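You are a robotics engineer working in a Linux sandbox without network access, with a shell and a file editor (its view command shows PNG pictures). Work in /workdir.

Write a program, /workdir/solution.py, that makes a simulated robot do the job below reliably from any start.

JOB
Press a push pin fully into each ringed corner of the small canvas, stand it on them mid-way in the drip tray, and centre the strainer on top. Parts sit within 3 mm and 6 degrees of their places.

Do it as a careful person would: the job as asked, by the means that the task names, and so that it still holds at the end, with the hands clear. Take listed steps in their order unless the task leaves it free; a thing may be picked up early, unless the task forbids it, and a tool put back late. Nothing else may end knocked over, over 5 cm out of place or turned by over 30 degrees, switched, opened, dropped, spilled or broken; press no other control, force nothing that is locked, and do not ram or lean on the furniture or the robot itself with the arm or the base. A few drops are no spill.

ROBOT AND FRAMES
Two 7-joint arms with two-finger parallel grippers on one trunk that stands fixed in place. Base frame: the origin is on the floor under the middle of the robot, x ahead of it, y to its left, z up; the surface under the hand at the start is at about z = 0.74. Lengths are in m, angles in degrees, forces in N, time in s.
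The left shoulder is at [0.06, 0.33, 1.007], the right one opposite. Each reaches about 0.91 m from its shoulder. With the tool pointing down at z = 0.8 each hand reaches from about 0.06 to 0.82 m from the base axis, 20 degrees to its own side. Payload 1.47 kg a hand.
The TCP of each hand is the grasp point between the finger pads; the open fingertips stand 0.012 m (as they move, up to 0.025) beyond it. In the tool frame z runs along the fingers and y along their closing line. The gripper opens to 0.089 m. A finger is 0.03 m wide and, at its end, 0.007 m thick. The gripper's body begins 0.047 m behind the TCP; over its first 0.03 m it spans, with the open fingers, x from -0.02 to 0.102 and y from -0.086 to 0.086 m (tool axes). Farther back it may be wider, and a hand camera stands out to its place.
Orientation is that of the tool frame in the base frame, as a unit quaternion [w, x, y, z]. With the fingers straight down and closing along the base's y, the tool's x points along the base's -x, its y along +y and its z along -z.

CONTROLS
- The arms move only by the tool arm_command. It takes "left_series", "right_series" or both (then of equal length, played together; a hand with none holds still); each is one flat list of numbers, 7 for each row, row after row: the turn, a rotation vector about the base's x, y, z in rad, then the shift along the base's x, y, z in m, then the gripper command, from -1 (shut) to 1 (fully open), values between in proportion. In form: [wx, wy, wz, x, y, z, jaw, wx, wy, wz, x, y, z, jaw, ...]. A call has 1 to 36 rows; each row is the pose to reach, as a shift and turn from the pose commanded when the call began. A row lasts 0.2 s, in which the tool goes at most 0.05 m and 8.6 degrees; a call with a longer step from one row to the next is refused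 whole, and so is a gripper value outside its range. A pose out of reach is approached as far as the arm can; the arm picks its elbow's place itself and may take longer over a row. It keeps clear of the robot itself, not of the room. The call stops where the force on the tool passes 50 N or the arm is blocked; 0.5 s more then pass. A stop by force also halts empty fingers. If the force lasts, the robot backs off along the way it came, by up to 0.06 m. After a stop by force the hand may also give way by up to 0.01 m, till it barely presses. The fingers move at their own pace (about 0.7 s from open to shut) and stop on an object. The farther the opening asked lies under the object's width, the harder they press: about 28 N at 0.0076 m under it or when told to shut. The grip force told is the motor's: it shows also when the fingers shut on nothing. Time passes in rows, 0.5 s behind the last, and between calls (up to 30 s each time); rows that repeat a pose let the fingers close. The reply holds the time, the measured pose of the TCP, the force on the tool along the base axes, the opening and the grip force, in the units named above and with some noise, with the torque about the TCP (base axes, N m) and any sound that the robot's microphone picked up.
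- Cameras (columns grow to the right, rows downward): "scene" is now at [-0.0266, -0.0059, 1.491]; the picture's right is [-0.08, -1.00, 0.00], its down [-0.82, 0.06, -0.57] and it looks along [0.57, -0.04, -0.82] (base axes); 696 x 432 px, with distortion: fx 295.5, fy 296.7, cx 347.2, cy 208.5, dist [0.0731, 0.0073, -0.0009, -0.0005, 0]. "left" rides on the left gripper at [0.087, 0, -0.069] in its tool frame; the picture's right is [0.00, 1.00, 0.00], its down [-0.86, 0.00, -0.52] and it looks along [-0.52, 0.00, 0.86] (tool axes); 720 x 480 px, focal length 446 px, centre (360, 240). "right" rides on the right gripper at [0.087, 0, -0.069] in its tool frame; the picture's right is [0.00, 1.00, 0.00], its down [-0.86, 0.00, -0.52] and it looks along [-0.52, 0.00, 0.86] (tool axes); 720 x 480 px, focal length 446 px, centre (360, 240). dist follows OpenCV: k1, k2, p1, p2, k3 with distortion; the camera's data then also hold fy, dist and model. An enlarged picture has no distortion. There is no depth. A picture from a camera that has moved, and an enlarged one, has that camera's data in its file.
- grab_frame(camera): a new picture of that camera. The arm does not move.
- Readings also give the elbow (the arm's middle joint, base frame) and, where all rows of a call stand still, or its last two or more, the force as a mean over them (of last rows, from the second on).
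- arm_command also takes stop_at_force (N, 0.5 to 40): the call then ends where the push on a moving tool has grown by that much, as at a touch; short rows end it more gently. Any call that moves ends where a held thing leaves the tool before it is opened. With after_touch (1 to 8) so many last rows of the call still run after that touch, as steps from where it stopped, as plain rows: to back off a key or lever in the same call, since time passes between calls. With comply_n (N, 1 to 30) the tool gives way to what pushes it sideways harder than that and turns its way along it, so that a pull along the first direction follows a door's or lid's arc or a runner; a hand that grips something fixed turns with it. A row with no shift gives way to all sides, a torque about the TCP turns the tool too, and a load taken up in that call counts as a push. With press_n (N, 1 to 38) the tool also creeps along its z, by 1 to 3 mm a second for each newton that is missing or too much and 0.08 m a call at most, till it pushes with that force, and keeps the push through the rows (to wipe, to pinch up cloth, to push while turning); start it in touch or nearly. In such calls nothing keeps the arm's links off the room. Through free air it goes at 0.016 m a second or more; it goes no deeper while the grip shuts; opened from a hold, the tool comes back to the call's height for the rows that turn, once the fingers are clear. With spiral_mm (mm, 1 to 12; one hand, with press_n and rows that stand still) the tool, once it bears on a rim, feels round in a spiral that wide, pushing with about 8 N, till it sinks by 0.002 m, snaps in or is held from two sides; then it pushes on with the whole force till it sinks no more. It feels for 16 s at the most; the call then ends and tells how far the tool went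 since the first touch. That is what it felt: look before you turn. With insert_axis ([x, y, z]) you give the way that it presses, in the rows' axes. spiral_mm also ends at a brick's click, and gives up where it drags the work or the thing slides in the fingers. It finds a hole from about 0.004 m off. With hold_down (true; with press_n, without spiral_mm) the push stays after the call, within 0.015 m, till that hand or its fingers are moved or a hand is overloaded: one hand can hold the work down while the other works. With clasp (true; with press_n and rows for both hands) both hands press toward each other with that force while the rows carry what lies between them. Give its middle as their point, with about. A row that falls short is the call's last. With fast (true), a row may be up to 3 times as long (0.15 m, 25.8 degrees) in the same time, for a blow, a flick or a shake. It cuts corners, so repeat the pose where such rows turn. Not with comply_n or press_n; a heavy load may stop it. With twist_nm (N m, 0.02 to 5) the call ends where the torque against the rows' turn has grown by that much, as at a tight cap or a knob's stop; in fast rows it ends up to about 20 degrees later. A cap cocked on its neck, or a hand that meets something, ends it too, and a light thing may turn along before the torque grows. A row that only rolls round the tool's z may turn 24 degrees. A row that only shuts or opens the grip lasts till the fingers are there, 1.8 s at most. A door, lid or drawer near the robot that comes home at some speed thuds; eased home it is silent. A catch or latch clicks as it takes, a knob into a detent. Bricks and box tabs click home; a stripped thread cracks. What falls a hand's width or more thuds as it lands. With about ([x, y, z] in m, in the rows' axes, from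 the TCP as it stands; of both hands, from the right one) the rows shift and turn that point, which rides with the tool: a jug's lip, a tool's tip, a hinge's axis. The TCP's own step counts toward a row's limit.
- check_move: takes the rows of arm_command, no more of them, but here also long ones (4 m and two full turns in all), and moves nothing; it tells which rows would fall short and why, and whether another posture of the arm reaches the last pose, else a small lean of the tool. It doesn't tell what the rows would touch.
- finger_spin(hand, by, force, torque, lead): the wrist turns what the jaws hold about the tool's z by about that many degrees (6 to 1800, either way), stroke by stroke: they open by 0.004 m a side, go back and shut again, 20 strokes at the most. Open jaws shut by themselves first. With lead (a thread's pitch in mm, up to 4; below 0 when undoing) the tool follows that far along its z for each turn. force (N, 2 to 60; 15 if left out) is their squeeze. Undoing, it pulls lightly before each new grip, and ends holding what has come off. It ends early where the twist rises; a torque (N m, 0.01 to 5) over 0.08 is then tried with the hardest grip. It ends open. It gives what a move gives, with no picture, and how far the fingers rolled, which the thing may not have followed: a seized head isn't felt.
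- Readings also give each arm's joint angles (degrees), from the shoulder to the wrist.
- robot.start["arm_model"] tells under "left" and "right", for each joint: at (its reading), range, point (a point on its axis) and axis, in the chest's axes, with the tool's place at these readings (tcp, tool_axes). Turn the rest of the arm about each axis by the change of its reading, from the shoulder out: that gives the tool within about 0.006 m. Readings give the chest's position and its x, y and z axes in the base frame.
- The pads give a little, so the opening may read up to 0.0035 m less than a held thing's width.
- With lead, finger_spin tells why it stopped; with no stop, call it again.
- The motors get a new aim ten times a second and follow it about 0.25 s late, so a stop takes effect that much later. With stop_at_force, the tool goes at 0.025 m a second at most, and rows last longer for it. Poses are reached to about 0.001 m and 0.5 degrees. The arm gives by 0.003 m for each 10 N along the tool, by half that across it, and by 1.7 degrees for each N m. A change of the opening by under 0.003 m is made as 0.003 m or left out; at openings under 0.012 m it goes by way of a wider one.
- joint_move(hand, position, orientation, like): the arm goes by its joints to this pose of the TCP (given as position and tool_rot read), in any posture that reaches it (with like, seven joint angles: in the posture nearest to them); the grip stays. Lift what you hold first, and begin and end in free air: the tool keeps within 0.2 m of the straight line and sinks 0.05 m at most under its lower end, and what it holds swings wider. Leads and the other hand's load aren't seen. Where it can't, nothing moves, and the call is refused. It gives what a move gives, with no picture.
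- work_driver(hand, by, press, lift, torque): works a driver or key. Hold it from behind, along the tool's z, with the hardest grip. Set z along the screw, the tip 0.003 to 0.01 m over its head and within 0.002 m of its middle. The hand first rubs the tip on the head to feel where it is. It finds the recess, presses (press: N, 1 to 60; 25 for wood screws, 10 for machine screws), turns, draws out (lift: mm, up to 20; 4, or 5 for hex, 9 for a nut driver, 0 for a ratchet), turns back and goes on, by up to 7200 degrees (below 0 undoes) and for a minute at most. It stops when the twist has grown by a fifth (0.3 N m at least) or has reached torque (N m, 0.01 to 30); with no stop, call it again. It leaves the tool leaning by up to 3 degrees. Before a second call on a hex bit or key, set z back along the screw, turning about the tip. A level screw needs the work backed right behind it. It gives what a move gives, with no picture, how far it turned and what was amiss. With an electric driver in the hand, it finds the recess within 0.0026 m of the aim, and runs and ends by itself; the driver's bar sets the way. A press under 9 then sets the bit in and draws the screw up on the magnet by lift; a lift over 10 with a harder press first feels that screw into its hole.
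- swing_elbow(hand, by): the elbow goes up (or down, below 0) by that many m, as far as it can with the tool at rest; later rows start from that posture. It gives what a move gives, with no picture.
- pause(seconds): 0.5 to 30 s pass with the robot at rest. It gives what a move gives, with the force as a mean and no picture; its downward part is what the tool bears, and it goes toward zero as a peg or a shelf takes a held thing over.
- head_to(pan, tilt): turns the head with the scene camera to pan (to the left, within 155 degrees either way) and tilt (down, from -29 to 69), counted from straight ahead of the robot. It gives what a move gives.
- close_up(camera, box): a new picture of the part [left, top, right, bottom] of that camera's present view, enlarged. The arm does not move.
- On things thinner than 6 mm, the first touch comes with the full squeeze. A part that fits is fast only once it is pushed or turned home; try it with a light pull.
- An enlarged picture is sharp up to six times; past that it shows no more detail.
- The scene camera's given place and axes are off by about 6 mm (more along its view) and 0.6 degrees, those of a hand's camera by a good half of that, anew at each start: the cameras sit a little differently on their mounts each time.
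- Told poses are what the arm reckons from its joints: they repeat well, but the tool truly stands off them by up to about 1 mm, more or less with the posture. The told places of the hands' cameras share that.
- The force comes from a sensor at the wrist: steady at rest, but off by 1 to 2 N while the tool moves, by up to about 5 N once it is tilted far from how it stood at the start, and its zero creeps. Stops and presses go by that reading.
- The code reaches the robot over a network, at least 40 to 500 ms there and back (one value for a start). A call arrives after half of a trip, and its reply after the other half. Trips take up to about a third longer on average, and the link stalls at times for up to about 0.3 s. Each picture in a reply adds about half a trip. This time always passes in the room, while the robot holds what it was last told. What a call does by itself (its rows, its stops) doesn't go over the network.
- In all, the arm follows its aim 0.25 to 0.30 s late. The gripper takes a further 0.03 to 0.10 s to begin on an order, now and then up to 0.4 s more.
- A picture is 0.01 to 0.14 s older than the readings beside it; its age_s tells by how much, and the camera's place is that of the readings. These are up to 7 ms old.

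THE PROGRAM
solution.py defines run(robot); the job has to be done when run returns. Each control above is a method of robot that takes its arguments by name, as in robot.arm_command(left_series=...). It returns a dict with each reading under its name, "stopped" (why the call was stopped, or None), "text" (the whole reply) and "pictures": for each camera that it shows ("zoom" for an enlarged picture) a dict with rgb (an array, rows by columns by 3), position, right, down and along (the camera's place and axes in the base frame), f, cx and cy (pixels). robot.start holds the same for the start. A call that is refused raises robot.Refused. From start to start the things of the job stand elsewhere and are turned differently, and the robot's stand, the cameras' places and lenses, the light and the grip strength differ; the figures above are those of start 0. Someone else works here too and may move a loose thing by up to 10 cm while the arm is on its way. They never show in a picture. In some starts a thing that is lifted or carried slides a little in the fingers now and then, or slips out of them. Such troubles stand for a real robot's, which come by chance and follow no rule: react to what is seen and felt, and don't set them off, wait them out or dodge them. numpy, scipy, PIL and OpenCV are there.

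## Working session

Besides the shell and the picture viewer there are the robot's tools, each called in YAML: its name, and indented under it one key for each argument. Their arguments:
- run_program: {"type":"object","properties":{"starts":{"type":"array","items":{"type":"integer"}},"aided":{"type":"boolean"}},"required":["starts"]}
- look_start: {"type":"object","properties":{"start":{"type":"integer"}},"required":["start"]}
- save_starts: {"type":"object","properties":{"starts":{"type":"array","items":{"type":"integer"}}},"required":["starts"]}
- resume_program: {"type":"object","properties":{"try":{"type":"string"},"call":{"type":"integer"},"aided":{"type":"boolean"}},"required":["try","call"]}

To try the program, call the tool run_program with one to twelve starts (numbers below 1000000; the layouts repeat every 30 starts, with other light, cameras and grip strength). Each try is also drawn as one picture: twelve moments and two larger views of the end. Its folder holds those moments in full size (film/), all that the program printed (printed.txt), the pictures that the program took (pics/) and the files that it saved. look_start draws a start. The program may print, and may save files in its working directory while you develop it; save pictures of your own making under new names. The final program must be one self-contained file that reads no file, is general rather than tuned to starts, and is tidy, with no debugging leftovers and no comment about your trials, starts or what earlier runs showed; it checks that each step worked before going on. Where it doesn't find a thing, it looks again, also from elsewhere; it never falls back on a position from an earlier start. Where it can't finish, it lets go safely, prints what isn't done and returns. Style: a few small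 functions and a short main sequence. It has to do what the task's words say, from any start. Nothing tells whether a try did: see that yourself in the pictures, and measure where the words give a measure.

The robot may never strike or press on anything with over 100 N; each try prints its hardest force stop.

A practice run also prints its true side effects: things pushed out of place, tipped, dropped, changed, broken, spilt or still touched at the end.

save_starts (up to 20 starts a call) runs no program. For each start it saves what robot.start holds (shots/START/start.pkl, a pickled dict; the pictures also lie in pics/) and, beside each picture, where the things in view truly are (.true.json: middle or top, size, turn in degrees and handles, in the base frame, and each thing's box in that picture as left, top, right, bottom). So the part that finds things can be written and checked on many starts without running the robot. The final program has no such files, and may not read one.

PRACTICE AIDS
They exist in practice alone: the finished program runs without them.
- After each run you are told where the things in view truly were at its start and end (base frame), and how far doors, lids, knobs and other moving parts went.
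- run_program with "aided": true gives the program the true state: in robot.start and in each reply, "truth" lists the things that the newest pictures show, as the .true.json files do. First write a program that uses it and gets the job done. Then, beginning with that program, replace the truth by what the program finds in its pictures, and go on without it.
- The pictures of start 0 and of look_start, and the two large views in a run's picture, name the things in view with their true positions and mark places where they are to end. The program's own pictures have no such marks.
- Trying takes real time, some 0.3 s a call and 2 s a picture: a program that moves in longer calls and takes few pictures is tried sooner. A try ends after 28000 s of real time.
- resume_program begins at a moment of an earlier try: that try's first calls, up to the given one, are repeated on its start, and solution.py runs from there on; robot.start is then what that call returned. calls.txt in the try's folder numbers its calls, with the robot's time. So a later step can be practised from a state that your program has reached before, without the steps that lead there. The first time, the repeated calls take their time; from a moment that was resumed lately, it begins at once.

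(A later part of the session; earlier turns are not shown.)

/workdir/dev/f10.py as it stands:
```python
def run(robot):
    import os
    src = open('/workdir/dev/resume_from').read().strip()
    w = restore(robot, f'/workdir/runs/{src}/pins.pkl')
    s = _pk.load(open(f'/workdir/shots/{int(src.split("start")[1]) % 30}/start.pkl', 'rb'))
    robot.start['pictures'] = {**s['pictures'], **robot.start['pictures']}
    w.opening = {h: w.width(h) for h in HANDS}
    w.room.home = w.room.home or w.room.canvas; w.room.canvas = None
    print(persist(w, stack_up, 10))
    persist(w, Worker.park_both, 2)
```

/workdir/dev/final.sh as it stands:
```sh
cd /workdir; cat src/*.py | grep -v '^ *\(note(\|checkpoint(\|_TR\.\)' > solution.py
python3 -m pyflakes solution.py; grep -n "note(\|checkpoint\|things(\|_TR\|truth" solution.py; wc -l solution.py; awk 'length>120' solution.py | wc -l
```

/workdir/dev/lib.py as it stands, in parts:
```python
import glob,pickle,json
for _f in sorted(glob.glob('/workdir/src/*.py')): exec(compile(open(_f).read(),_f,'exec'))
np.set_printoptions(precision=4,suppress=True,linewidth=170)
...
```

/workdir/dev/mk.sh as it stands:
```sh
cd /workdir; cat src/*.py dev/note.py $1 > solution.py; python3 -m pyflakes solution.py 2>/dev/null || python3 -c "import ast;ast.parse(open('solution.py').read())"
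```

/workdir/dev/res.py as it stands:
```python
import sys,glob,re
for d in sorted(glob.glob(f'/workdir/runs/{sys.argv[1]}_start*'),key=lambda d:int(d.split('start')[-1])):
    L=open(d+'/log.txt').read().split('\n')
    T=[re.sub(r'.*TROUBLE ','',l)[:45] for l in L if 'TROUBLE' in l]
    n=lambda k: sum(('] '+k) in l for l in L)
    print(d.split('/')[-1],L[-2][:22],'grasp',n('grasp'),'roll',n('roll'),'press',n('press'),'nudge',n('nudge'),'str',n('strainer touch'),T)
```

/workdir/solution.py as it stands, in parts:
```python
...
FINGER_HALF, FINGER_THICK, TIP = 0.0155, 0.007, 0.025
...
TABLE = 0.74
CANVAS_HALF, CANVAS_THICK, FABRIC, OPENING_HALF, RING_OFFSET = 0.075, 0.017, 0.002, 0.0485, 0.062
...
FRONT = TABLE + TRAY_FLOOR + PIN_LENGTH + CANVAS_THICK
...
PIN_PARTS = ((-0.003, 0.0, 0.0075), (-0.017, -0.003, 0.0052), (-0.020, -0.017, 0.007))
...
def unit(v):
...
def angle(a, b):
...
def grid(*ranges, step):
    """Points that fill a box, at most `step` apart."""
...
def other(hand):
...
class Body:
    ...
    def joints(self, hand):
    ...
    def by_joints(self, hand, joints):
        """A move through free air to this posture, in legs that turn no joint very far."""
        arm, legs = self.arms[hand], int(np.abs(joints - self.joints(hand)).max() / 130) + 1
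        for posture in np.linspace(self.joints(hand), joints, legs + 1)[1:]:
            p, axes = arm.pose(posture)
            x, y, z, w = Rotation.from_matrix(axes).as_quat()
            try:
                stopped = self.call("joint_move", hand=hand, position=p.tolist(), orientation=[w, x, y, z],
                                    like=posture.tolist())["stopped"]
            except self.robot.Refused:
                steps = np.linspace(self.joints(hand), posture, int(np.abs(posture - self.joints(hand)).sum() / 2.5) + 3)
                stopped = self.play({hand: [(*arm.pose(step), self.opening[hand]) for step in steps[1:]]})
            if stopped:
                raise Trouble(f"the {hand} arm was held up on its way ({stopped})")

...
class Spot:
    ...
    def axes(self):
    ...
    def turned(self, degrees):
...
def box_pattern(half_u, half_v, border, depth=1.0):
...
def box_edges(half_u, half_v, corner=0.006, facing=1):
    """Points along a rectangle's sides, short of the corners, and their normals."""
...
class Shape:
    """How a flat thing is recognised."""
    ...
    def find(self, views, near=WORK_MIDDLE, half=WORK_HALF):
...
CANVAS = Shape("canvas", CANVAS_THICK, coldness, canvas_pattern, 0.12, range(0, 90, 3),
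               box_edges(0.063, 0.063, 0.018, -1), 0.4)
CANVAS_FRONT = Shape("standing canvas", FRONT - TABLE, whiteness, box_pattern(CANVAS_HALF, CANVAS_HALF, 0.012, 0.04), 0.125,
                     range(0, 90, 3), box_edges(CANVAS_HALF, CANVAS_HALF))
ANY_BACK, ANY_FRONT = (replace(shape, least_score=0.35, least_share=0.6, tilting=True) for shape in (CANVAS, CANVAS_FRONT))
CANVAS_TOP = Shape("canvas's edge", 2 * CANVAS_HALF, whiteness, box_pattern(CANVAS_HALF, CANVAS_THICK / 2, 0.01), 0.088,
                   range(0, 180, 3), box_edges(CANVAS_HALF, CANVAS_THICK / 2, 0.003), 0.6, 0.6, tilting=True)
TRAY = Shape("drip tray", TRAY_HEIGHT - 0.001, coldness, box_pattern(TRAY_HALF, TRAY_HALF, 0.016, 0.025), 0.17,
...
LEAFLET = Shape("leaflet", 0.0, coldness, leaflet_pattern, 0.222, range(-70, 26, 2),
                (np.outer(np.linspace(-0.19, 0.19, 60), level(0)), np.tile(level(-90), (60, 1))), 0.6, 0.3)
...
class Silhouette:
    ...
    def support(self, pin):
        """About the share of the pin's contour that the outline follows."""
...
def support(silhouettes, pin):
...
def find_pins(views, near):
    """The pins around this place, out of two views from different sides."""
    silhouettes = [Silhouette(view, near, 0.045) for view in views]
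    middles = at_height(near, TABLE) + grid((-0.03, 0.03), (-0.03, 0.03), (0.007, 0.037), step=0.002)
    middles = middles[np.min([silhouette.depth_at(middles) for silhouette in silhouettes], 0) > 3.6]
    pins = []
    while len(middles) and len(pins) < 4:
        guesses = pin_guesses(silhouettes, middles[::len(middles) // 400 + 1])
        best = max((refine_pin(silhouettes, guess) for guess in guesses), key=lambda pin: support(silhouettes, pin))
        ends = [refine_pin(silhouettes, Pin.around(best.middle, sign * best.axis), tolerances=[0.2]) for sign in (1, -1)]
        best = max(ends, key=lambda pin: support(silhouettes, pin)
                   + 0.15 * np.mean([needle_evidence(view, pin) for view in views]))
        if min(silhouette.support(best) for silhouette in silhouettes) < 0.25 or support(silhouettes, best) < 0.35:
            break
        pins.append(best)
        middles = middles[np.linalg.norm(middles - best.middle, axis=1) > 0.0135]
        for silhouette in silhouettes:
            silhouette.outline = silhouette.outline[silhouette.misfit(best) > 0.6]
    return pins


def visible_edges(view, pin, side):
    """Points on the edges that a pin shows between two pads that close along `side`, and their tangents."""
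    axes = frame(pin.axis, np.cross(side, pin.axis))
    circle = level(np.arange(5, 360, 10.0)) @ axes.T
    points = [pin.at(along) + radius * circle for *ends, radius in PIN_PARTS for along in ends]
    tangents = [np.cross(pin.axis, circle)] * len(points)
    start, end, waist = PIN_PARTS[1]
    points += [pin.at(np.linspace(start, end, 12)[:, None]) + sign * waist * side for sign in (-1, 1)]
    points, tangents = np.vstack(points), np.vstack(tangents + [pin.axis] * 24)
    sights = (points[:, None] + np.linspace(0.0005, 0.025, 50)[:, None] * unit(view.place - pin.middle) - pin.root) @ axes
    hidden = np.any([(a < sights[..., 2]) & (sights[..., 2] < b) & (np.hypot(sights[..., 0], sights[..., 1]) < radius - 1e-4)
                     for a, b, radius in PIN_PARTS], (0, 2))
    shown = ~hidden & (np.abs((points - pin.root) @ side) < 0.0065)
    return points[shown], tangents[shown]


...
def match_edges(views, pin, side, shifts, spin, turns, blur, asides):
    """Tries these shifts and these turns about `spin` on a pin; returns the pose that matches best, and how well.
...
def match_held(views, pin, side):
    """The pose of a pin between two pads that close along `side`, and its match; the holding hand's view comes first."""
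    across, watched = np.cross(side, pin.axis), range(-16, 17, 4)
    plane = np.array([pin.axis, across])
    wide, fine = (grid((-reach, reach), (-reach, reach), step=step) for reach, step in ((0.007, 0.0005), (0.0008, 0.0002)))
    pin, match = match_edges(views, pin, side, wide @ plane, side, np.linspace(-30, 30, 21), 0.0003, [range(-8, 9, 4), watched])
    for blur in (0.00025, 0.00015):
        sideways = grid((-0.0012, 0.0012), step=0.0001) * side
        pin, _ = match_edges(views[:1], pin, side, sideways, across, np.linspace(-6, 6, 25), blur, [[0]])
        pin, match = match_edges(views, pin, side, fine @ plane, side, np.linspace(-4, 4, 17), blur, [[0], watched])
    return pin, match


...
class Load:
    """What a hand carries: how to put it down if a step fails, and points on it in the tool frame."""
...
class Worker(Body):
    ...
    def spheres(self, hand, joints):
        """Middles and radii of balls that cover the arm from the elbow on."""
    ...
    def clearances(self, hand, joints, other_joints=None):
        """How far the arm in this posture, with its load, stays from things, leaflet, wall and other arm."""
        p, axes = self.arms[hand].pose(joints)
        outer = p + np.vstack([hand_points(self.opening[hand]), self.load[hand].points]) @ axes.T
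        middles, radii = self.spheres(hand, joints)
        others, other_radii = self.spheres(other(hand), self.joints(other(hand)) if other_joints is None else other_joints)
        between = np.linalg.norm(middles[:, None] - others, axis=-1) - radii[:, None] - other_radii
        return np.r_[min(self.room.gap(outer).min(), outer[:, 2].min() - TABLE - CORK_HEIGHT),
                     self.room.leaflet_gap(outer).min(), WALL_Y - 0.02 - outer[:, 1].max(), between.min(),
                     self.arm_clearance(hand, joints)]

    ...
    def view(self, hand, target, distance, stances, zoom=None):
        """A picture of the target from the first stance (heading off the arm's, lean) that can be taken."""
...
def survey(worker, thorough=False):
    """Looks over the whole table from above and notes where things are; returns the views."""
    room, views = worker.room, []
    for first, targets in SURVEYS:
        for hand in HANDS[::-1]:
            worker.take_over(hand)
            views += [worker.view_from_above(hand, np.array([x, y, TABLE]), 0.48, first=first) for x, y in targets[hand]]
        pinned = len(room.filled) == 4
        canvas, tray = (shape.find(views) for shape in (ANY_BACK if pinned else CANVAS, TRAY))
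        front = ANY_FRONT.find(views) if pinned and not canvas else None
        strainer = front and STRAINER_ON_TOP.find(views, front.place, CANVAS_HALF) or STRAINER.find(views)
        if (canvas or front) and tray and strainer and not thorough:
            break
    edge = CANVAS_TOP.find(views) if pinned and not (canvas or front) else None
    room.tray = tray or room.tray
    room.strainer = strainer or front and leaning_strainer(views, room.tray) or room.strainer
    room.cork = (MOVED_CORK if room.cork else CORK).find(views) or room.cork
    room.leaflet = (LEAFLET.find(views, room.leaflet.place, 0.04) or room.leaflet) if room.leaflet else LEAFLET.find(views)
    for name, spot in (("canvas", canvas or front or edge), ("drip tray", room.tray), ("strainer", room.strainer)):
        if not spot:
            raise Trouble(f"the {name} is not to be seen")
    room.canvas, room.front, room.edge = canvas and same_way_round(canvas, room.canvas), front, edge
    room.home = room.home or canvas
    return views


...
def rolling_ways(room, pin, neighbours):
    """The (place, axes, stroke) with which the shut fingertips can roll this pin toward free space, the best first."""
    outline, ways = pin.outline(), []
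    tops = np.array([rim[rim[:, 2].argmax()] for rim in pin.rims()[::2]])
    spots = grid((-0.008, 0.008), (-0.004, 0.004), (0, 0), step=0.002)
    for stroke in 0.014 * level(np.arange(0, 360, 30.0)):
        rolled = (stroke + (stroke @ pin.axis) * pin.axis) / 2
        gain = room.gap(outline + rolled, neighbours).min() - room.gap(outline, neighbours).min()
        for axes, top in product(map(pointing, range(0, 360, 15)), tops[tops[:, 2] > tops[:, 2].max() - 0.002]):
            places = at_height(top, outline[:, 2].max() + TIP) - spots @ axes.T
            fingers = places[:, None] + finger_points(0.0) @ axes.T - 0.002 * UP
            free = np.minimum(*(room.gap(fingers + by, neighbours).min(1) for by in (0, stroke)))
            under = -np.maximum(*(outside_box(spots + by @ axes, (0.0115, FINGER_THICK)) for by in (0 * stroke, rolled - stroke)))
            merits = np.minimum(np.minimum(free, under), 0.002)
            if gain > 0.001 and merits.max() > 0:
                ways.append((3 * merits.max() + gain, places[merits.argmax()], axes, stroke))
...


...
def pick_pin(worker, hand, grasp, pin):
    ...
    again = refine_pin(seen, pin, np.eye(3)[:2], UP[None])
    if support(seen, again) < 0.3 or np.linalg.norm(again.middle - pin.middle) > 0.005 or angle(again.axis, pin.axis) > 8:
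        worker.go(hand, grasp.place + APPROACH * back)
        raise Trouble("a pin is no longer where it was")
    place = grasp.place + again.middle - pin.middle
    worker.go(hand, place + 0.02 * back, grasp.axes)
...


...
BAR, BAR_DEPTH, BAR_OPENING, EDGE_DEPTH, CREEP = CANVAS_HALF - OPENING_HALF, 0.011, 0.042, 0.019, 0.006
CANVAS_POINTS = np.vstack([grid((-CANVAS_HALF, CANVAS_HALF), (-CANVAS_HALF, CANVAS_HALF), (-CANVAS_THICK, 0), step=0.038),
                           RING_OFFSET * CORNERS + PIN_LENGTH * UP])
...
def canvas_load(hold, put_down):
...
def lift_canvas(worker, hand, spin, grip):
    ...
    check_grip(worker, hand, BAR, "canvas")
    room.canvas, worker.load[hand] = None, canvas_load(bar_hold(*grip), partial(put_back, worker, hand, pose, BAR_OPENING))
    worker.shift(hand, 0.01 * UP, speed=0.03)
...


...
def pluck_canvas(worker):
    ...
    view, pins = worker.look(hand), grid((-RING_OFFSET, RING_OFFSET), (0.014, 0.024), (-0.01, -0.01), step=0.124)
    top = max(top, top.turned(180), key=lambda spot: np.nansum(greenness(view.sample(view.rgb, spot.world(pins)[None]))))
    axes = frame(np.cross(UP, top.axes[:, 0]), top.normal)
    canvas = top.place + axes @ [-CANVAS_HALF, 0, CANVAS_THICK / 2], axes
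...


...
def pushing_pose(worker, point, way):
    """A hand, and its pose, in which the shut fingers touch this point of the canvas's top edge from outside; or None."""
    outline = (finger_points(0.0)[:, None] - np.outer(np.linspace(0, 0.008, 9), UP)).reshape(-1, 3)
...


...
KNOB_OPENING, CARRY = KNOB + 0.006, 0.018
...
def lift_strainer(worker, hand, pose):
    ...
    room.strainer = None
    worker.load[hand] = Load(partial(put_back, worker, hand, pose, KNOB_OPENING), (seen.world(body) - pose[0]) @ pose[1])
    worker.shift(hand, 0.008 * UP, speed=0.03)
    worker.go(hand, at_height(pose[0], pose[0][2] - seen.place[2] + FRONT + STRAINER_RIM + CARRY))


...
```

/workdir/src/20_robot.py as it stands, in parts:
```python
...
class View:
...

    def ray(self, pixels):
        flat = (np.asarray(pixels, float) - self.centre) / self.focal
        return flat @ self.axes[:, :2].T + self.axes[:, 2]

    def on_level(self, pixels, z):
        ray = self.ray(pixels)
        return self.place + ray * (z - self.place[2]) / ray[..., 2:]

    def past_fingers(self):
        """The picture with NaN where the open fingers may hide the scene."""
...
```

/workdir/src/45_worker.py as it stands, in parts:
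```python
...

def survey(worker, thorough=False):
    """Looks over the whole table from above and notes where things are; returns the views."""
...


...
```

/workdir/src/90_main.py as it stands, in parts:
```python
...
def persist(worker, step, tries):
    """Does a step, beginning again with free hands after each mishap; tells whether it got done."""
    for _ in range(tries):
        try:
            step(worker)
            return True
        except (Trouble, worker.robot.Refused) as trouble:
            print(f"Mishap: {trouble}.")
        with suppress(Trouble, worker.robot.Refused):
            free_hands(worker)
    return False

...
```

```bash
cd /workdir && cat > dev/lint.py <<'EOF'
import ast,builtins,collections,symtable
src=open('/workdir/solution.py').read(); t=ast.parse(src)
top=symtable.symtable(src,'s','exec'); defined={s.get_name() for s in top.get_symbols() if s.is_assigned() or s.is_imported() or s.is_namespace()}
def walk(tb):
    for s in tb.get_symbols():
        n=s.get_name()
        if s.is_global() and s.is_referenced() and n not in defined and not hasattr(builtins,n): print('undefined',n,tb.get_name())
    for c in tb.get_children(): walk(c)
walk(top)
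loads=collections.Counter(n.id for n in ast.walk(t) if isinstance(n,ast.Name) and isinstance(n.ctx,ast.Load)); attrs=collections.Counter(n.attr for n in ast.walk(t) if isinstance(n,ast.Attribute))
for n in sorted(defined):
    if not loads[n] and n!='run': print('unused',n)
for c in ast.walk(t):
    if isinstance(c,ast.ClassDef):
        for f in c.body:
            if isinstance(f,ast.FunctionDef) and not attrs[f.name] and not f.name.startswith('__'): print('unused method',f.name)
    if isinstance(c,ast.FunctionDef):
        L={n.id for n in ast.walk(c) if isinstance(n,ast.Name) and isinstance(n.ctx,ast.Load)}
        for n in {n.id for n in ast.walk(c) if isinstance(n,ast.Name) and isinstance(n.ctx,ast.Store)}|{a.arg for a in c.args.args}:
            if n not in L and n not in('_','self','cls'): print('unused local',n,c.name)
        if c.end_lineno-c.lineno>27: print('long',c.name,c.end_lineno-c.lineno)
EOF
sed -i 's/python3 -m pyflakes solution.py;/python3 dev\/lint.py;/' dev/final.sh
python3 - <<'EOF'
import glob
def sub(a,b):
    hits=[f for f in glob.glob('/workdir/src/*.py') if a in open(f).read()]; assert len(hits)==1,(a,hits)
    s=open(hits[0]).read(); assert s.count(a)==1; open(hits[0],'w').write(s.replace(a,b))
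sub('''                steps = np.linspace(self.joints(hand), posture, int(np.abs(posture - self.joints(hand)).sum() / 2.5) + 3)
''','''                now = self.joints(hand)
                steps = np.linspace(now, posture, int(np.abs(posture - now).sum() / 2.5) + 3)
''')
sub('''CANVAS_FRONT = Shape("standing canvas", FRONT - TABLE, whiteness, box_pattern(CANVAS_HALF, CANVAS_HALF, 0.012, 0.04), 0.125,
                     range(0, 90, 3), box_edges(CANVAS_HALF, CANVAS_HALF))
ANY_BACK, ANY_FRONT = (replace(shape, least_score=0.35, least_share=0.6, tilting=True) for shape in (CANVAS, CANVAS_FRONT))
''','''CANVAS_FRONT = Shape("standing canvas", FRONT - TABLE, whiteness, box_pattern(CANVAS_HALF, CANVAS_HALF, 0.012, 0.04),
                     0.125, range(0, 90, 3), box_edges(CANVAS_HALF, CANVAS_HALF))
ANY_BACK, ANY_FRONT = (replace(shape, least_score=0.35, least_share=0.6, tilting=True)
                       for shape in (CANVAS, CANVAS_FRONT))
''')
sub('''tolerances=[0.2]) for sign in (1, -1)]''','''tolerances=[0.2])
                for sign in (1, -1)]''')
sub('''    sights = (points[:, None] + np.linspace(0.0005, 0.025, 50)[:, None] * unit(view.place - pin.middle) - pin.root) @ axes
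    hidden = np.any([(a < sights[..., 2]) & (sights[..., 2] < b) & (np.hypot(sights[..., 0], sights[..., 1]) < radius - 1e-4)
                     for a, b, radius in PIN_PARTS], (0, 2))
''','''    sight = np.linspace(0.0005, 0.025, 50)[:, None] * unit(view.place - pin.middle)
    u, v, w = np.moveaxis((points[:, None] + sight - pin.root) @ axes, -1, 0)
    hidden = np.any([(a < w) & (w < b) & (np.hypot(u, v) < radius - 1e-4) for a, b, radius in PIN_PARTS], (0, 2))
''')
sub('''"""The pose of a pin between two pads that close along `side`, and its match; the holding hand's view comes first."""''',
    '''"""The pose of a pin between two pads that close along `side`, and its match; their hand's view comes first."""''')
sub('''    wide, fine = (grid((-reach, reach), (-reach, reach), step=step) for reach, step in ((0.007, 0.0005), (0.0008, 0.0002)))
    pin, match = match_edges(views, pin, side, wide @ plane, side, np.linspace(-30, 30, 21), 0.0003, [range(-8, 9, 4), watched])
''','''    wide, fine = grid(*[(-0.007, 0.007)] * 2, step=0.0005), grid(*[(-0.0008, 0.0008)] * 2, step=0.0002)
    pin, match = match_edges(views, pin, side, wide @ plane, side, np.linspace(-30, 30, 21), 0.0003,
                             [range(-8, 9, 4), watched])
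''')
sub('''        others, other_radii = self.spheres(other(hand), self.joints(other(hand)) if other_joints is None else other_joints)
''','''        other_joints = self.joints(other(hand)) if other_joints is None else other_joints
        others, other_radii = self.spheres(other(hand), other_joints)
''')
sub('''0.48, first=first) for x, y in targets[hand]]''','''0.48, first=first)
                      for x, y in targets[hand]]''')
sub('''    room.leaflet = (LEAFLET.find(views, room.leaflet.place, 0.04) or room.leaflet) if room.leaflet else LEAFLET.find(views)
''','''    room.leaflet = room.leaflet and LEAFLET.find(views, room.leaflet.place, 0.04) or LEAFLET.find(views) or room.leaflet
''')
sub('''(0.0115, FINGER_THICK)) for by in (0 * stroke, rolled - stroke)))''','''(0.0115, FINGER_THICK))
                                  for by in (0 * stroke, rolled - stroke)))''')
sub('''    if support(seen, again) < 0.3 or np.linalg.norm(again.middle - pin.middle) > 0.005 or angle(again.axis, pin.axis) > 8:
''','''    moved = again.middle - pin.middle
    if support(seen, again) < 0.3 or np.linalg.norm(moved) > 0.005 or angle(again.axis, pin.axis) > 8:
''')
sub("place = grasp.place + again.middle - pin.middle","place = grasp.place + moved")
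sub('''grid((-CANVAS_HALF, CANVAS_HALF), (-CANVAS_HALF, CANVAS_HALF), (-CANVAS_THICK, 0), step=0.038)''','''grid(*[(-CANVAS_HALF, CANVAS_HALF)] * 2, (-CANVAS_THICK, 0), step=0.038)''')
sub('''    room.canvas, worker.load[hand] = None, canvas_load(''','''    room.canvas = None
    worker.load[hand] = canvas_load(''')
sub('''    top = max(top, top.turned(180), key=''','''    top = max(top, top.turned(180),
              key=''')
sub('''"""A hand, and its pose, in which the shut fingers touch this point of the canvas's top edge from outside; or None."""''',
    '''"""A hand, and its pose, in which the shut fingers touch this point of the canvas's side; or None."""''')
sub('''    worker.load[hand] = Load(partial(put_back, worker, hand, pose, KNOB_OPENING), (seen''','''    worker.load[hand] = Load(partial(put_back, worker, hand, pose, KNOB_OPENING),
                             (seen''')
EOF
sh dev/final.sh
```

```text
unused method on_level
2146 solution.py
0
```

```bash
cd /workdir && python3 - <<'EOF'
import glob
def sub(a,b):
    hits=[f for f in glob.glob('/workdir/src/*.py') if a in open(f).read()]; assert len(hits)==1,(a,hits)
    s=open(hits[0]).read(); assert s.count(a)==1; open(hits[0],'w').write(s.replace(a,b))
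sub('''    room.leaflet = room.leaflet and LEAFLET.find(views, room.leaflet.place, 0.04) or LEAFLET.find(views) or room.leaflet
''','''    room.leaflet = find_leaflet(views, room.leaflet)
''')
sub('''def survey(worker, thorough=False):''','''def find_leaflet(views, before):
    if not before:
        return LEAFLET.find(views)
    return LEAFLET.find(views, before.place, 0.04) or LEAFLET.find(views, before.place, 0.12) or before


def survey(worker, thorough=False):''')
sub('''    def on_level(self, pixels, z):
        ray = self.ray(pixels)
        return self.place + ray * (z - self.place[2]) / ray[..., 2:]

''','')
EOF
sh dev/final.sh
```

```text
unused method ray
2148 solution.py
0
```

```bash
cd /workdir && python3 - <<'EOF'
f='src/20_robot.py'; s=open(f).read()
a='''    def ray(self, pixels):
        flat = (np.asarray(pixels, float) - self.centre) / self.focal
        return flat @ self.axes[:, :2].T + self.axes[:, 2]

'''
assert a in s; open(f,'w').write(s.replace(a,''))
EOF
sh dev/final.sh; cp solution.py dev/final_a.py; sh dev/mk.sh
```

```text
2144 solution.py
0
```

run_program:
  starts: [96,120,121,123,124,125,127,131,135,136,137,139]

```text
start 96: the program ran to its end; ended at 784 s after 490 calls; force stops 0; side effects: none; picture: runs/069_start96/film.png
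truly, at the start (base frame, m): small white canvas middle [0.433, -0.04, 0.748], turned -123.0 degrees; pouring strainer middle [0.573, -0.274, 0.757], turned -107.0 degrees; large push pin middle [0.652, 0.083, 0.747], turned -152.0 degrees; large push pin middle [0.465, 0.113, 0.747], turned 97.0 degrees; large push pin middle [0.633, -0.061, 0.751], turned -76.0 degrees; large push pin middle [0.588, -0.132, 0.751], turned -49.0 degrees; cork block middle [0.553, 0.079, 0.75], turned -45.0 degrees; drip tray middle [0.677, -0.108, 0.747], turned -45.0 degrees; medium divider middle [0.776, -0.362, 0.775], turned -45.0 degrees; short divider middle [0.799, -0.34, 0.775], turned -45.0 degrees; medium divider middle [0.822, -0.317, 0.775], turned -45.0 degrees
truly, at the end (base frame, m): small white canvas middle [0.677, -0.11, 0.772], turned 136.0 degrees; pouring strainer middle [0.677, -0.11, 0.798], turned -94.0 degrees; large push pin middle [0.679, -0.197, 0.759], turned 21.0 degrees; large push pin middle [0.676, -0.022, 0.758], turned 40.0 degrees; large push pin middle [0.59, -0.111, 0.758], turned 100.0 degrees; large push pin middle [0.765, -0.108, 0.759], turned 129.0 degrees

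start 120: the program ran to its end; ended at 703 s after 540 calls; force stops 0; side effects: none; picture: runs/069_start120/film.png
truly, at the start (base frame, m): small white canvas middle [0.416, 0.024, 0.748], turned -154.0 degrees; pouring strainer middle [0.657, -0.296, 0.757], turned 119.0 degrees; large push pin middle [0.692, 0.063, 0.751], turned 120.0 degrees; large push pin middle [0.614, -0.099, 0.751], turned -146.0 degrees; large push pin middle [0.635, 0.179, 0.747], turned 140.0 degrees; large push pin middle [0.513, 0.114, 0.747], turned -121.0 degrees; cork block middle [0.553, 0.15, 0.75], turned -45.0 degrees; drip tray middle [0.677, -0.038, 0.747], turned -45.0 degrees
truly, at the end (base frame, m): small white canvas middle [0.676, -0.038, 0.772], turned -45.0 degrees; pouring strainer middle [0.677, -0.037, 0.798], turned 141.0 degrees; large push pin middle [0.676, -0.126, 0.758], turned 173.0 degrees; large push pin middle [0.588, -0.038, 0.759], turned -101.0 degrees; large push pin middle [0.675, 0.05, 0.758], turned 164.0 degrees; large push pin middle [0.763, -0.038, 0.759], turned -97.0 degrees; cork block middle [0.553, 0.15, 0.75], turned -45.0 degrees

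start 121: the program ran to its end; ended at 740 s after 537 calls; force stops 0; side effects: none; picture: runs/069_start121/film.png
truly, at the start (base frame, m): small white canvas middle [0.366, 0.038, 0.748], turned -179.0 degrees; pouring strainer middle [0.698, 0.002, 0.757], turned -7.0 degrees; large push pin middle [0.588, 0.166, 0.751], turned 134.0 degrees; large push pin middle [0.523, 0.005, 0.747], turned 30.0 degrees; large push pin middle [0.556, 0.107, 0.751], turned -173.0 degrees; large push pin middle [0.501, 0.026, 0.747], turned 148.0 degrees; canvas leaflet middle [0.518, 0.456, 0.873], turned -2.0 degrees; cork block middle [0.385, 0.197, 0.75], turned 0.0 degrees; drip tray middle [0.605, 0.152, 0.747], turned 0.0 degrees
truly, at the end (base frame, m): small white canvas middle [0.606, 0.153, 0.772], turned -1.0 degrees; pouring strainer middle [0.606, 0.153, 0.798], turned 8.0 degrees; canvas leaflet middle [0.518, 0.456, 0.873], turned -2.0 degrees; cork block middle [0.385, 0.197, 0.75], turned 0.0 degrees

start 123: the program ran to its end; ended at 640 s after 522 calls; force stops 0; side effects: none; picture: runs/069_start123/film.png
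truly, at the start (base frame, m): small white canvas middle [0.378, -0.007, 0.748], turned 90.0 degrees; pouring strainer middle [0.642, -0.062, 0.757], turned -102.0 degrees; large push pin middle [0.376, 0.213, 0.747], turned 56.0 degrees; large push pin middle [0.463, 0.205, 0.747], turned -29.0 degrees; large push pin middle [0.556, 0.056, 0.751], turned -89.0 degrees; large push pin middle [0.568, -0.088, 0.747], turned 123.0 degrees; canvas leaflet middle [0.556, 0.369, 0.873], turned -5.0 degrees; cork block middle [0.385, 0.147, 0.75], turned 0.0 degrees; drip tray middle [0.605, 0.102, 0.747], turned 0.0 degrees; medium divider middle [0.855, -0.007, 0.775], turned 0.0 degrees; short divider middle [0.855, 0.025, 0.775], turned 0.0 degrees
truly, at the end (base frame, m): small white canvas middle [0.604, 0.102, 0.772], turned 0.0 degrees; pouring strainer middle [0.604, 0.103, 0.798], turned -88.0 degrees; canvas leaflet middle [0.556, 0.369, 0.873], turned -5.0 degrees; cork block middle [0.385, 0.147, 0.75], turned 0.0 degrees

start 124: the program ran to its end; ended at 915 s after 646 calls; force stops 0; side effects: none; picture: runs/069_start124/film.png
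truly, at the start (base frame, m): small white canvas middle [0.409, 0.011, 0.748], turned 142.0 degrees; pouring strainer middle [0.536, -0.13, 0.757], turned 174.0 degrees; large push pin middle [0.649, 0.023, 0.751], turned 61.0 degrees; large push pin middle [0.65, -0.132, 0.751], turned 4.0 degrees; large push pin middle [0.481, 0.075, 0.747], turned 14.0 degrees; large push pin middle [0.584, 0.241, 0.747], turned 63.0 degrees; cork block middle [0.553, 0.15, 0.75], turned -45.0 degrees; canvas leaflet middle [0.808, 0.231, 0.873], turned -49.0 degrees; drip tray middle [0.677, -0.038, 0.747], turned -45.0 degrees
truly, at the end (base frame, m): small white canvas middle [0.677, -0.037, 0.772], turned -135.0 degrees; pouring strainer middle [0.677, -0.037, 0.798], turned 177.0 degrees; large push pin middle [0.589, -0.037, 0.759], turned 11.0 degrees; large push pin middle [0.677, 0.051, 0.758], turned 65.0 degrees; cork block middle [0.553, 0.15, 0.75], turned -45.0 degrees
Mishap: a pin is no longer where it was.
Mishap: the right hand doesn't hold the strainer.

start 125: the program ran to its end; ended at 626 s after 485 calls; force stops 0; side effects: none; picture: runs/069_start125/film.png
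truly, at the start (base frame, m): small white canvas middle [0.415, 0.0, 0.748], turned -105.0 degrees; pouring strainer middle [0.707, -0.073, 0.757], turned 9.0 degrees; large push pin middle [0.628, 0.128, 0.751], turned -176.0 degrees; large push pin middle [0.584, 0.127, 0.751], turned -166.0 degrees; large push pin middle [0.516, -0.11, 0.747], turned 178.0 degrees; large push pin middle [0.568, -0.135, 0.747], turned -47.0 degrees; canvas leaflet middle [0.575, 0.361, 0.873], turned -5.0 degrees; cork block middle [0.435, 0.147, 0.75], turned 0.0 degrees; drip tray middle [0.655, 0.102, 0.747], turned 0.0 degrees
truly, at the end (base frame, m): small white canvas middle [0.654, 0.103, 0.772], turned -91.0 degrees; pouring strainer middle [0.654, 0.102, 0.798], turned 24.0 degrees; canvas leaflet middle [0.575, 0.361, 0.873], turned -5.0 degrees; cork block middle [0.435, 0.147, 0.75], turned 0.0 degrees

start 127: the program ran to its end; ended at 876 s after 523 calls; force stops 0; side effects: none; picture: runs/069_start127/film.png
truly, at the start (base frame, m): small white canvas middle [0.477, -0.026, 0.748], turned 2.0 degrees; pouring strainer middle [0.644, -0.068, 0.757], turned -174.0 degrees; large push pin middle [0.561, 0.032, 0.747], turned -43.0 degrees; large push pin middle [0.661, 0.138, 0.751], turned 108.0 degrees; large push pin middle [0.667, -0.14, 0.747], turned 100.0 degrees; large push pin middle [0.673, 0.07, 0.751], turned 109.0 degrees; cork block middle [0.485, 0.147, 0.75], turned 0.0 degrees; canvas leaflet middle [0.602, 0.408, 0.873], turned 5.0 degrees; drip tray middle [0.705, 0.102, 0.747], turned 0.0 degrees
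truly, at the end (base frame, m): small white canvas middle [0.705, 0.103, 0.772], turned 180.0 degrees; pouring strainer middle [0.706, 0.103, 0.798], turned -159.0 degrees; large push pin middle [0.643, 0.041, 0.759], turned -58.0 degrees; canvas leaflet middle [0.602, 0.408, 0.873], turned 5.0 degrees; cork block middle [0.485, 0.147, 0.75], turned 0.0 degrees

start 131: the program ran to its end; ended at 750 s after 514 calls; force stops 0; side effects: none; picture: runs/069_start131/film.png
truly, at the start (base frame, m): small white canvas middle [0.312, 0.023, 0.748], turned 96.0 degrees; pouring strainer middle [0.656, -0.066, 0.757], turned 155.0 degrees; large push pin middle [0.427, 0.042, 0.747], turned 179.0 degrees; large push pin middle [0.463, -0.042, 0.747], turned 176.0 degrees; large push pin middle [0.421, -0.134, 0.747], turned -115.0 degrees; large push pin middle [0.304, 0.247, 0.747], turned -102.0 degrees; canvas leaflet middle [0.491, 0.376, 0.873], turned 2.0 degrees; cork block middle [0.335, 0.147, 0.75], turned 0.0 degrees; drip tray middle [0.555, 0.102, 0.747], turned 0.0 degrees
truly, at the end (base frame, m): small white canvas middle [0.556, 0.102, 0.772], turned 90.0 degrees; pouring strainer middle [0.555, 0.101, 0.798], turned 173.0 degrees; canvas leaflet middle [0.491, 0.376, 0.873], turned 2.0 degrees; cork block middle [0.335, 0.147, 0.75], turned 0.0 degrees
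Mishap: a pin is no longer where it was.

start 135: the program ran to its end; ended at 670 s after 551 calls; force stops 0; side effects: none; picture: runs/069_start135/film.png
truly, at the start (base frame, m): small white canvas middle [0.444, 0.057, 0.748], turned 141.0 degrees; pouring strainer middle [0.64, -0.27, 0.757], turned 52.0 degrees; large push pin middle [0.707, 0.049, 0.751], turned 100.0 degrees; large push pin middle [0.52, 0.231, 0.747], turned -92.0 degrees; large push pin middle [0.652, 0.039, 0.751], turned -159.0 degrees; large push pin middle [0.503, -0.177, 0.747], turned 166.0 degrees; cork block middle [0.553, 0.15, 0.75], turned -45.0 degrees; canvas leaflet middle [0.814, 0.223, 0.873], turned -53.0 degrees; drip tray middle [0.677, -0.038, 0.747], turned -45.0 degrees; medium divider middle [0.776, -0.291, 0.775], turned -45.0 degrees
truly, at the end (base frame, m): small white canvas middle [0.677, -0.039, 0.772], turned -45.0 degrees; pouring strainer middle [0.677, -0.039, 0.798], turned 75.0 degrees; large push pin middle [0.677, 0.049, 0.759], turned -71.0 degrees; large push pin middle [0.59, -0.039, 0.758], turned -131.0 degrees; large push pin middle [0.678, -0.126, 0.759], turned -78.0 degrees; large push pin middle [0.765, -0.038, 0.759], turned 134.0 degrees; cork block middle [0.553, 0.15, 0.75], turned -45.0 degrees

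start 136: the program ran to its end; ended at 662 s after 537 calls; force stops 0; side effects: none; picture: runs/069_start136/film.png
truly, at the start (base frame, m): small white canvas middle [0.431, -0.025, 0.748], turned -165.0 degrees; pouring strainer middle [0.598, -0.083, 0.757], turned 24.0 degrees; large push pin middle [0.36, 0.22, 0.747], turned 28.0 degrees; large push pin middle [0.521, 0.188, 0.747], turned -18.0 degrees; large push pin middle [0.6, 0.047, 0.751], turned -45.0 degrees; large push pin middle [0.637, 0.021, 0.751], turned -180.0 degrees; canvas leaflet middle [0.552, 0.407, 0.873], turned -5.0 degrees; cork block middle [0.435, 0.147, 0.75], turned 0.0 degrees; drip tray middle [0.655, 0.102, 0.747], turned 0.0 degrees
truly, at the end (base frame, m): small white canvas middle [0.655, 0.102, 0.772], turned -89.0 degrees; pouring strainer middle [0.654, 0.102, 0.798], turned 40.0 degrees; large push pin middle [0.594, 0.039, 0.758], turned 107.0 degrees; canvas leaflet middle [0.552, 0.407, 0.873], turned -5.0 degrees; cork block middle [0.435, 0.147, 0.75], turned 0.0 degrees

start 137: the program ran to its end; ended at 814 s after 573 calls; force stops 0; side effects: none; picture: runs/069_start137/film.png
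truly, at the start (base frame, m): small white canvas middle [0.438, 0.0, 0.748], turned 1.0 degrees; pouring strainer middle [0.645, -0.076, 0.757], turned 110.0 degrees; large push pin middle [0.455, 0.2, 0.747], turned 46.0 degrees; large push pin middle [0.666, 0.017, 0.751], turned 169.0 degrees; large push pin middle [0.567, 0.124, 0.753], turned -90.0 degrees; large push pin middle [0.506, 0.11, 0.754], turned -12.0 degrees; canvas leaflet middle [0.578, 0.383, 0.873], turned -2.0 degrees; cork block middle [0.435, 0.147, 0.75], turned 0.0 degrees; drip tray middle [0.655, 0.102, 0.747], turned 0.0 degrees
truly, at the end (base frame, m): small white canvas middle [0.656, 0.1, 0.772], turned 90.0 degrees; pouring strainer middle [0.657, 0.1, 0.798], turned 122.0 degrees; canvas leaflet middle [0.578, 0.383, 0.873], turned -2.0 degrees; cork block middle [0.435, 0.147, 0.75], turned 0.0 degrees
Mishap: only 3 of the four pins are in.

start 139: the program ran to its end; ended at 821 s after 567 calls; force stops 0; side effects: none; picture: runs/069_start139/film.png
truly, at the start (base frame, m): small white canvas middle [0.476, -0.043, 0.748], turned 11.0 degrees; pouring strainer middle [0.712, -0.057, 0.757], turned -119.0 degrees; large push pin middle [0.603, -0.099, 0.747], turned 34.0 degrees; large push pin middle [0.571, 0.098, 0.747], turned 87.0 degrees; large push pin middle [0.61, 0.016, 0.758], turned -79.0 degrees; large push pin middle [0.454, 0.254, 0.747], turned 129.0 degrees; cork block middle [0.485, 0.147, 0.75], turned 0.0 degrees; canvas leaflet middle [0.639, 0.395, 0.873], turned 1.0 degrees; drip tray middle [0.705, 0.102, 0.747], turned 0.0 degrees
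truly, at the end (base frame, m): small white canvas middle [0.704, 0.103, 0.772], turned 90.0 degrees; pouring strainer middle [0.705, 0.103, 0.798], turned -108.0 degrees; canvas leaflet middle [0.639, 0.395, 0.873], turned 1.0 degrees; cork block middle [0.485, 0.147, 0.75], turned 0.0 degrees
Mishap: only 3 of the four pins are in.
```

```bash
cd /workdir && python3 dev/res.py 069; for n in 137 139; do echo == $n; grep -v "\] press\|\] held\|\] refresh" runs/069_start$n/log.txt | cut -c1-200 | head -18; done; for n in 96 137; do grep "standing\|on top" runs/069_start$n/log.txt | tail -2 | cut -c1-200; done
```

```text
069_start96 [490 784s r757] END grasp 4 roll 0 press 8 nudge 2 str 1 []
069_start120 [540 703s r747] END grasp 6 roll 0 press 8 nudge 1 str 1 []
069_start121 [537 740s r747] END grasp 4 roll 0 press 8 nudge 6 str 1 []
069_start123 [522 640s r659] END grasp 4 roll 0 press 8 nudge 3 str 2 []
069_start124 [646 915s r893] END grasp 7 roll 0 press 8 nudge 5 str 1 ['a pin is no longer where it was', "the right hand doesn't hold the strainer"]
069_start125 [485 626s r663] END grasp 4 roll 0 press 8 nudge 1 str 1 []
069_start127 [523 876s r826] END grasp 5 roll 0 press 8 nudge 0 str 1 []
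069_start131 [514 750s r775] END grasp 6 roll 0 press 8 nudge 0 str 1 ['a pin is no longer where it was']
069_start135 [551 670s r707] END grasp 5 roll 0 press 8 nudge 3 str 1 []
069_start136 [537 662s r715] END grasp 6 roll 0 press 8 nudge 3 str 1 []
069_start137 [573 814s r833] END grasp 6 roll 0 press 8 nudge 2 str 2 ['only 3 of the four pins are in']
069_start139 [567 821s r779] END grasp 6 roll 0 press 8 nudge 2 str 1 ['only 3 of the four pins are in']
== 137
[12 20s r27] survey Spot([436.2   2.4],1.2) None None Spot([650.3 102.3],0.1) Spot([645.9 -74.1],0.0) Spot([431.9 148.9],0.2) Spot([572.  290.7],-1.6) 4
[31 62s r69] checkpoint ready
[40 74s r91] survey Spot([437.2   1. ],1.1) None None Spot([655.1  98.5],0.4) Spot([644.6 -74.9],0.0) Spot([435.2 145. ],0.3) Spot([574.1 285.8],-1.3) 4
[40 74s r92] loose [[0.459, 0.194, 0.75], [0.667, 0.017, 0.75], [0.564, 0.122, 0.75]]
[45 85s r102] grasp left collar 15.8 Pin([451.8 201.9 747.5],[-0.75  0.66  0.03]) 0
[138 202s r226] grasp left body 8.1 Pin([663.9  12.5 751.5],[-0.17 -0.99  0.03]) 0
[160 236s r257] grasp left collar 15.8 Pin([618.2 143.5 751.5],[ 0.95 -0.3   0.03]) 0
[251 348s r370] grasp left body 11.6 Pin([573.2 121.1 751.5],[ 0.81 -0.1  -0.58]) 0
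[270 374s r391] grasp left collar 15.8 Pin([619.3 150.2 751.5],[0.7  0.72 0.03]) 0
[353 476s r507] TROUBLE only 3 of the four pins are in
[374 509s r536] survey Spot([441.8   3.3],0.5) None None Spot([656.6  97.8],0.3) Spot([644.6 -75.1],0.0) Spot([435.2 141. ],0.2) Spot([572.1 285.7],-1.3) 7
[374 509s r536] loose [[0.508, 0.104, 0.75]]
[379 520s r546] grasp left collar 15.9 Pin([506.9 108.3 760.6],[-0.    0.03  1.  ]) 0
[462 628s r664] checkpoint pins
[473 645s r681] survey Spot([441.4   3.8],0.5,z755.7,t0.1) None None Spot([656.4  98. ],0.3) Spot([644.7 -75.1],0.0) Spot([435.2 145.1],0.4) Spot([572.1 285.9],-1.3) 4
[474 650s r685] plan left 270 (1, 0) [0.508  0.0759 0.88  ] [ 0.   -0.71  0.71]
[477 654s r688] canvas Spot([441.4   3.8],0.5,z755.7,t0.1) Spot([443.1   1.1],0.9,z757.3,t0.3) []
[491 679s r726] lower right Spot([650.4  98. ],180.3) 37 1
== 139
[12 20s r33] survey Spot([481.7 -41.3],11.2) None None Spot([702.2 104.4],0.1) Spot([718.  -59.5],0.0) Spot([481.7 149.8],0.1) Spot([636.  302.7],1.0) 4
[31 64s r72] checkpoint ready
[40 77s r91] survey Spot([476.9 -41.3],11.3) None None Spot([704.  102.5],-0.0) Spot([712.9 -56.4],0.0) Spot([483.6 148.6],-0.0) Spot([632.  300.5],0.9) 4
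[40 77s r92] loose [[0.606, -0.101, 0.75], [0.458, 0.257, 0.75], [0.573, 0.098, 0.75], [0.606, 0.015, 0.75]]
[45 89s r101] grasp right collar 15.8 Pin([600.7 -93.2 747.5],[-0.58  0.81  0.03]) 0
[137 210s r218] grasp left collar 15.8 Pin([449.4 249.9 747.5],[-0.76 -0.64  0.03]) 0
[229 330s r328] grasp left body 11.8 Pin([564.   97.8 747.5],[-1.    0.04  0.03]) 0
[253 368s r356] grasp left collar 15.8 Pin([665.3 145.1 751.5],[ 0.96 -0.29  0.03]) 0
[343 479s r474] TROUBLE only 3 of the four pins are in
[364 513s r501] survey Spot([479.3 -41.8],11.6) None None Spot([704.2 102.8],-0.0) Spot([712.7 -56.3],0.0) Spot([483.6 148.5],180.1) Spot([630.  300.4],0.9) 7
[364 513s r502] loose [[0.639, 0.031, 0.75]]
[370 526s r511] grasp left body 11.8 Pin([638.6  22.  751.5],[-0.28 -0.96  0.03]) 0
[393 561s r535] grasp left collar 15.8 Pin([670.3 145.1 751.5],[ 0.96 -0.28  0.03]) 0
[482 676s r653] checkpoint pins
[493 690s r669] survey Spot([479.1 -42. ],11.5,z755.4,t0.1) None None Spot([704.6 102.9],-0.1) Spot([712.8 -56.1],0.0) Spot([483.3 148.6],0.1) Spot([630.1 300.2],0.9) 4
[494 696s r673] plan left 270 (1, 0) [0.5561 0.0812 0.88  ] [ 0.   -0.71  0.71]
[497 701s r677] canvas Spot([479.1 -42. ],11.5,z755.4,t0.1) Spot([476.8 -43.9],11.4,z756.6,t0.1) []
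[511 726s r709] lower right Spot([698.6 102.9],179.9) 41 1
[489 780s r756] standing Spot([ 678.9 -110.2],46.5) Spot([ 678.3 -109.5],45.4) [] []
[489 780s r756] strainer on top Spot([ 678.9 -110.5],0.0) []
[572 811s r832] standing Spot([657.  98.],0.9) Spot([657.2  99.2],0.4) [] []
[572 811s r832] strainer on top Spot([657.5  98.4],0.0) []
```

```bash
cd /workdir && python3 - <<'EOF'
f='src/90_main.py'; s=open(f).read()
s=s.replace('''    for _ in range(tries):
        try:
            step(worker)
            return True
        except (Trouble, worker.robot.Refused) as trouble:
            print(f"Mishap: {trouble}.")
        with suppress(Trouble, worker.robot.Refused):
''','''    mishaps = Trouble, worker.robot.Refused, ValueError
    for _ in range(tries):
        try:
            step(worker)
            return True
        except mishaps as mishap:
            print(f"Mishap: {mishap}.")
        with suppress(*mishaps):
''')
open(f,'w').write(s)
EOF
sh dev/final.sh; tail -42 solution.py; grep -n "#" solution.py | grep -v -- "-----"; md5sum solution.py
```

```text
2145 solution.py
0
        lift_strainer(worker, hand, taking)
        set_strainer_down(worker, hand, *putting)
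        room.strainer = Spot(goal)
    raise Trouble("the strainer doesn't come to the middle of the canvas")


# ---------------------------------------------------------------- the job

def get_ready(worker):
    """Finds the things and matches the cameras with the hands."""
    survey(worker)
    for hand in HANDS:
        calibrate(worker, hand)


def stack_up(worker):
    """Stands the canvas on its pins in the middle of the tray and centres the strainer on top."""
    stand_canvas_in_tray(worker)
    put_strainer_on_top(worker)


def persist(worker, step, tries):
    """Does a step, beginning again with free hands after each mishap; tells whether it got done."""
    mishaps = Trouble, worker.robot.Refused, ValueError
    for _ in range(tries):
        try:
            step(worker)
            return True
        except mishaps as mishap:
            print(f"Mishap: {mishap}.")
        with suppress(*mishaps):
            free_hands(worker)
    return False


def run(robot):
    worker = Worker(robot)
    if not (persist(worker, get_ready, 3) and persist(worker, press_in_pins, 14)):
        print(f"Not done: {4 - len(worker.room.filled)} of the pins, the canvas and the strainer.")
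    elif not persist(worker, stack_up, 10):
        print("Not done: the canvas with the strainer on top doesn't stand in the middle of the tray.")
    persist(worker, Worker.park_both, 2)
24:# The table may stand against a wall on the left, with little room for the arm.
36:# Collar, waist and head of a pin: from, to (along the needle, from its root) and radius.
39:# Rounds of looking over the table: how the cameras are turned, and where each looks.
504:    # The freedoms are three shifts, three turns and the size.
1649:# The canvas's own frame lies in the middle of its back, with z along the pins and x from the bar
1650:# that the first hand lifts it by toward the edge that the second hand takes.
5524acab8b982659f64e5e61c7dc46c0  solution.py
```

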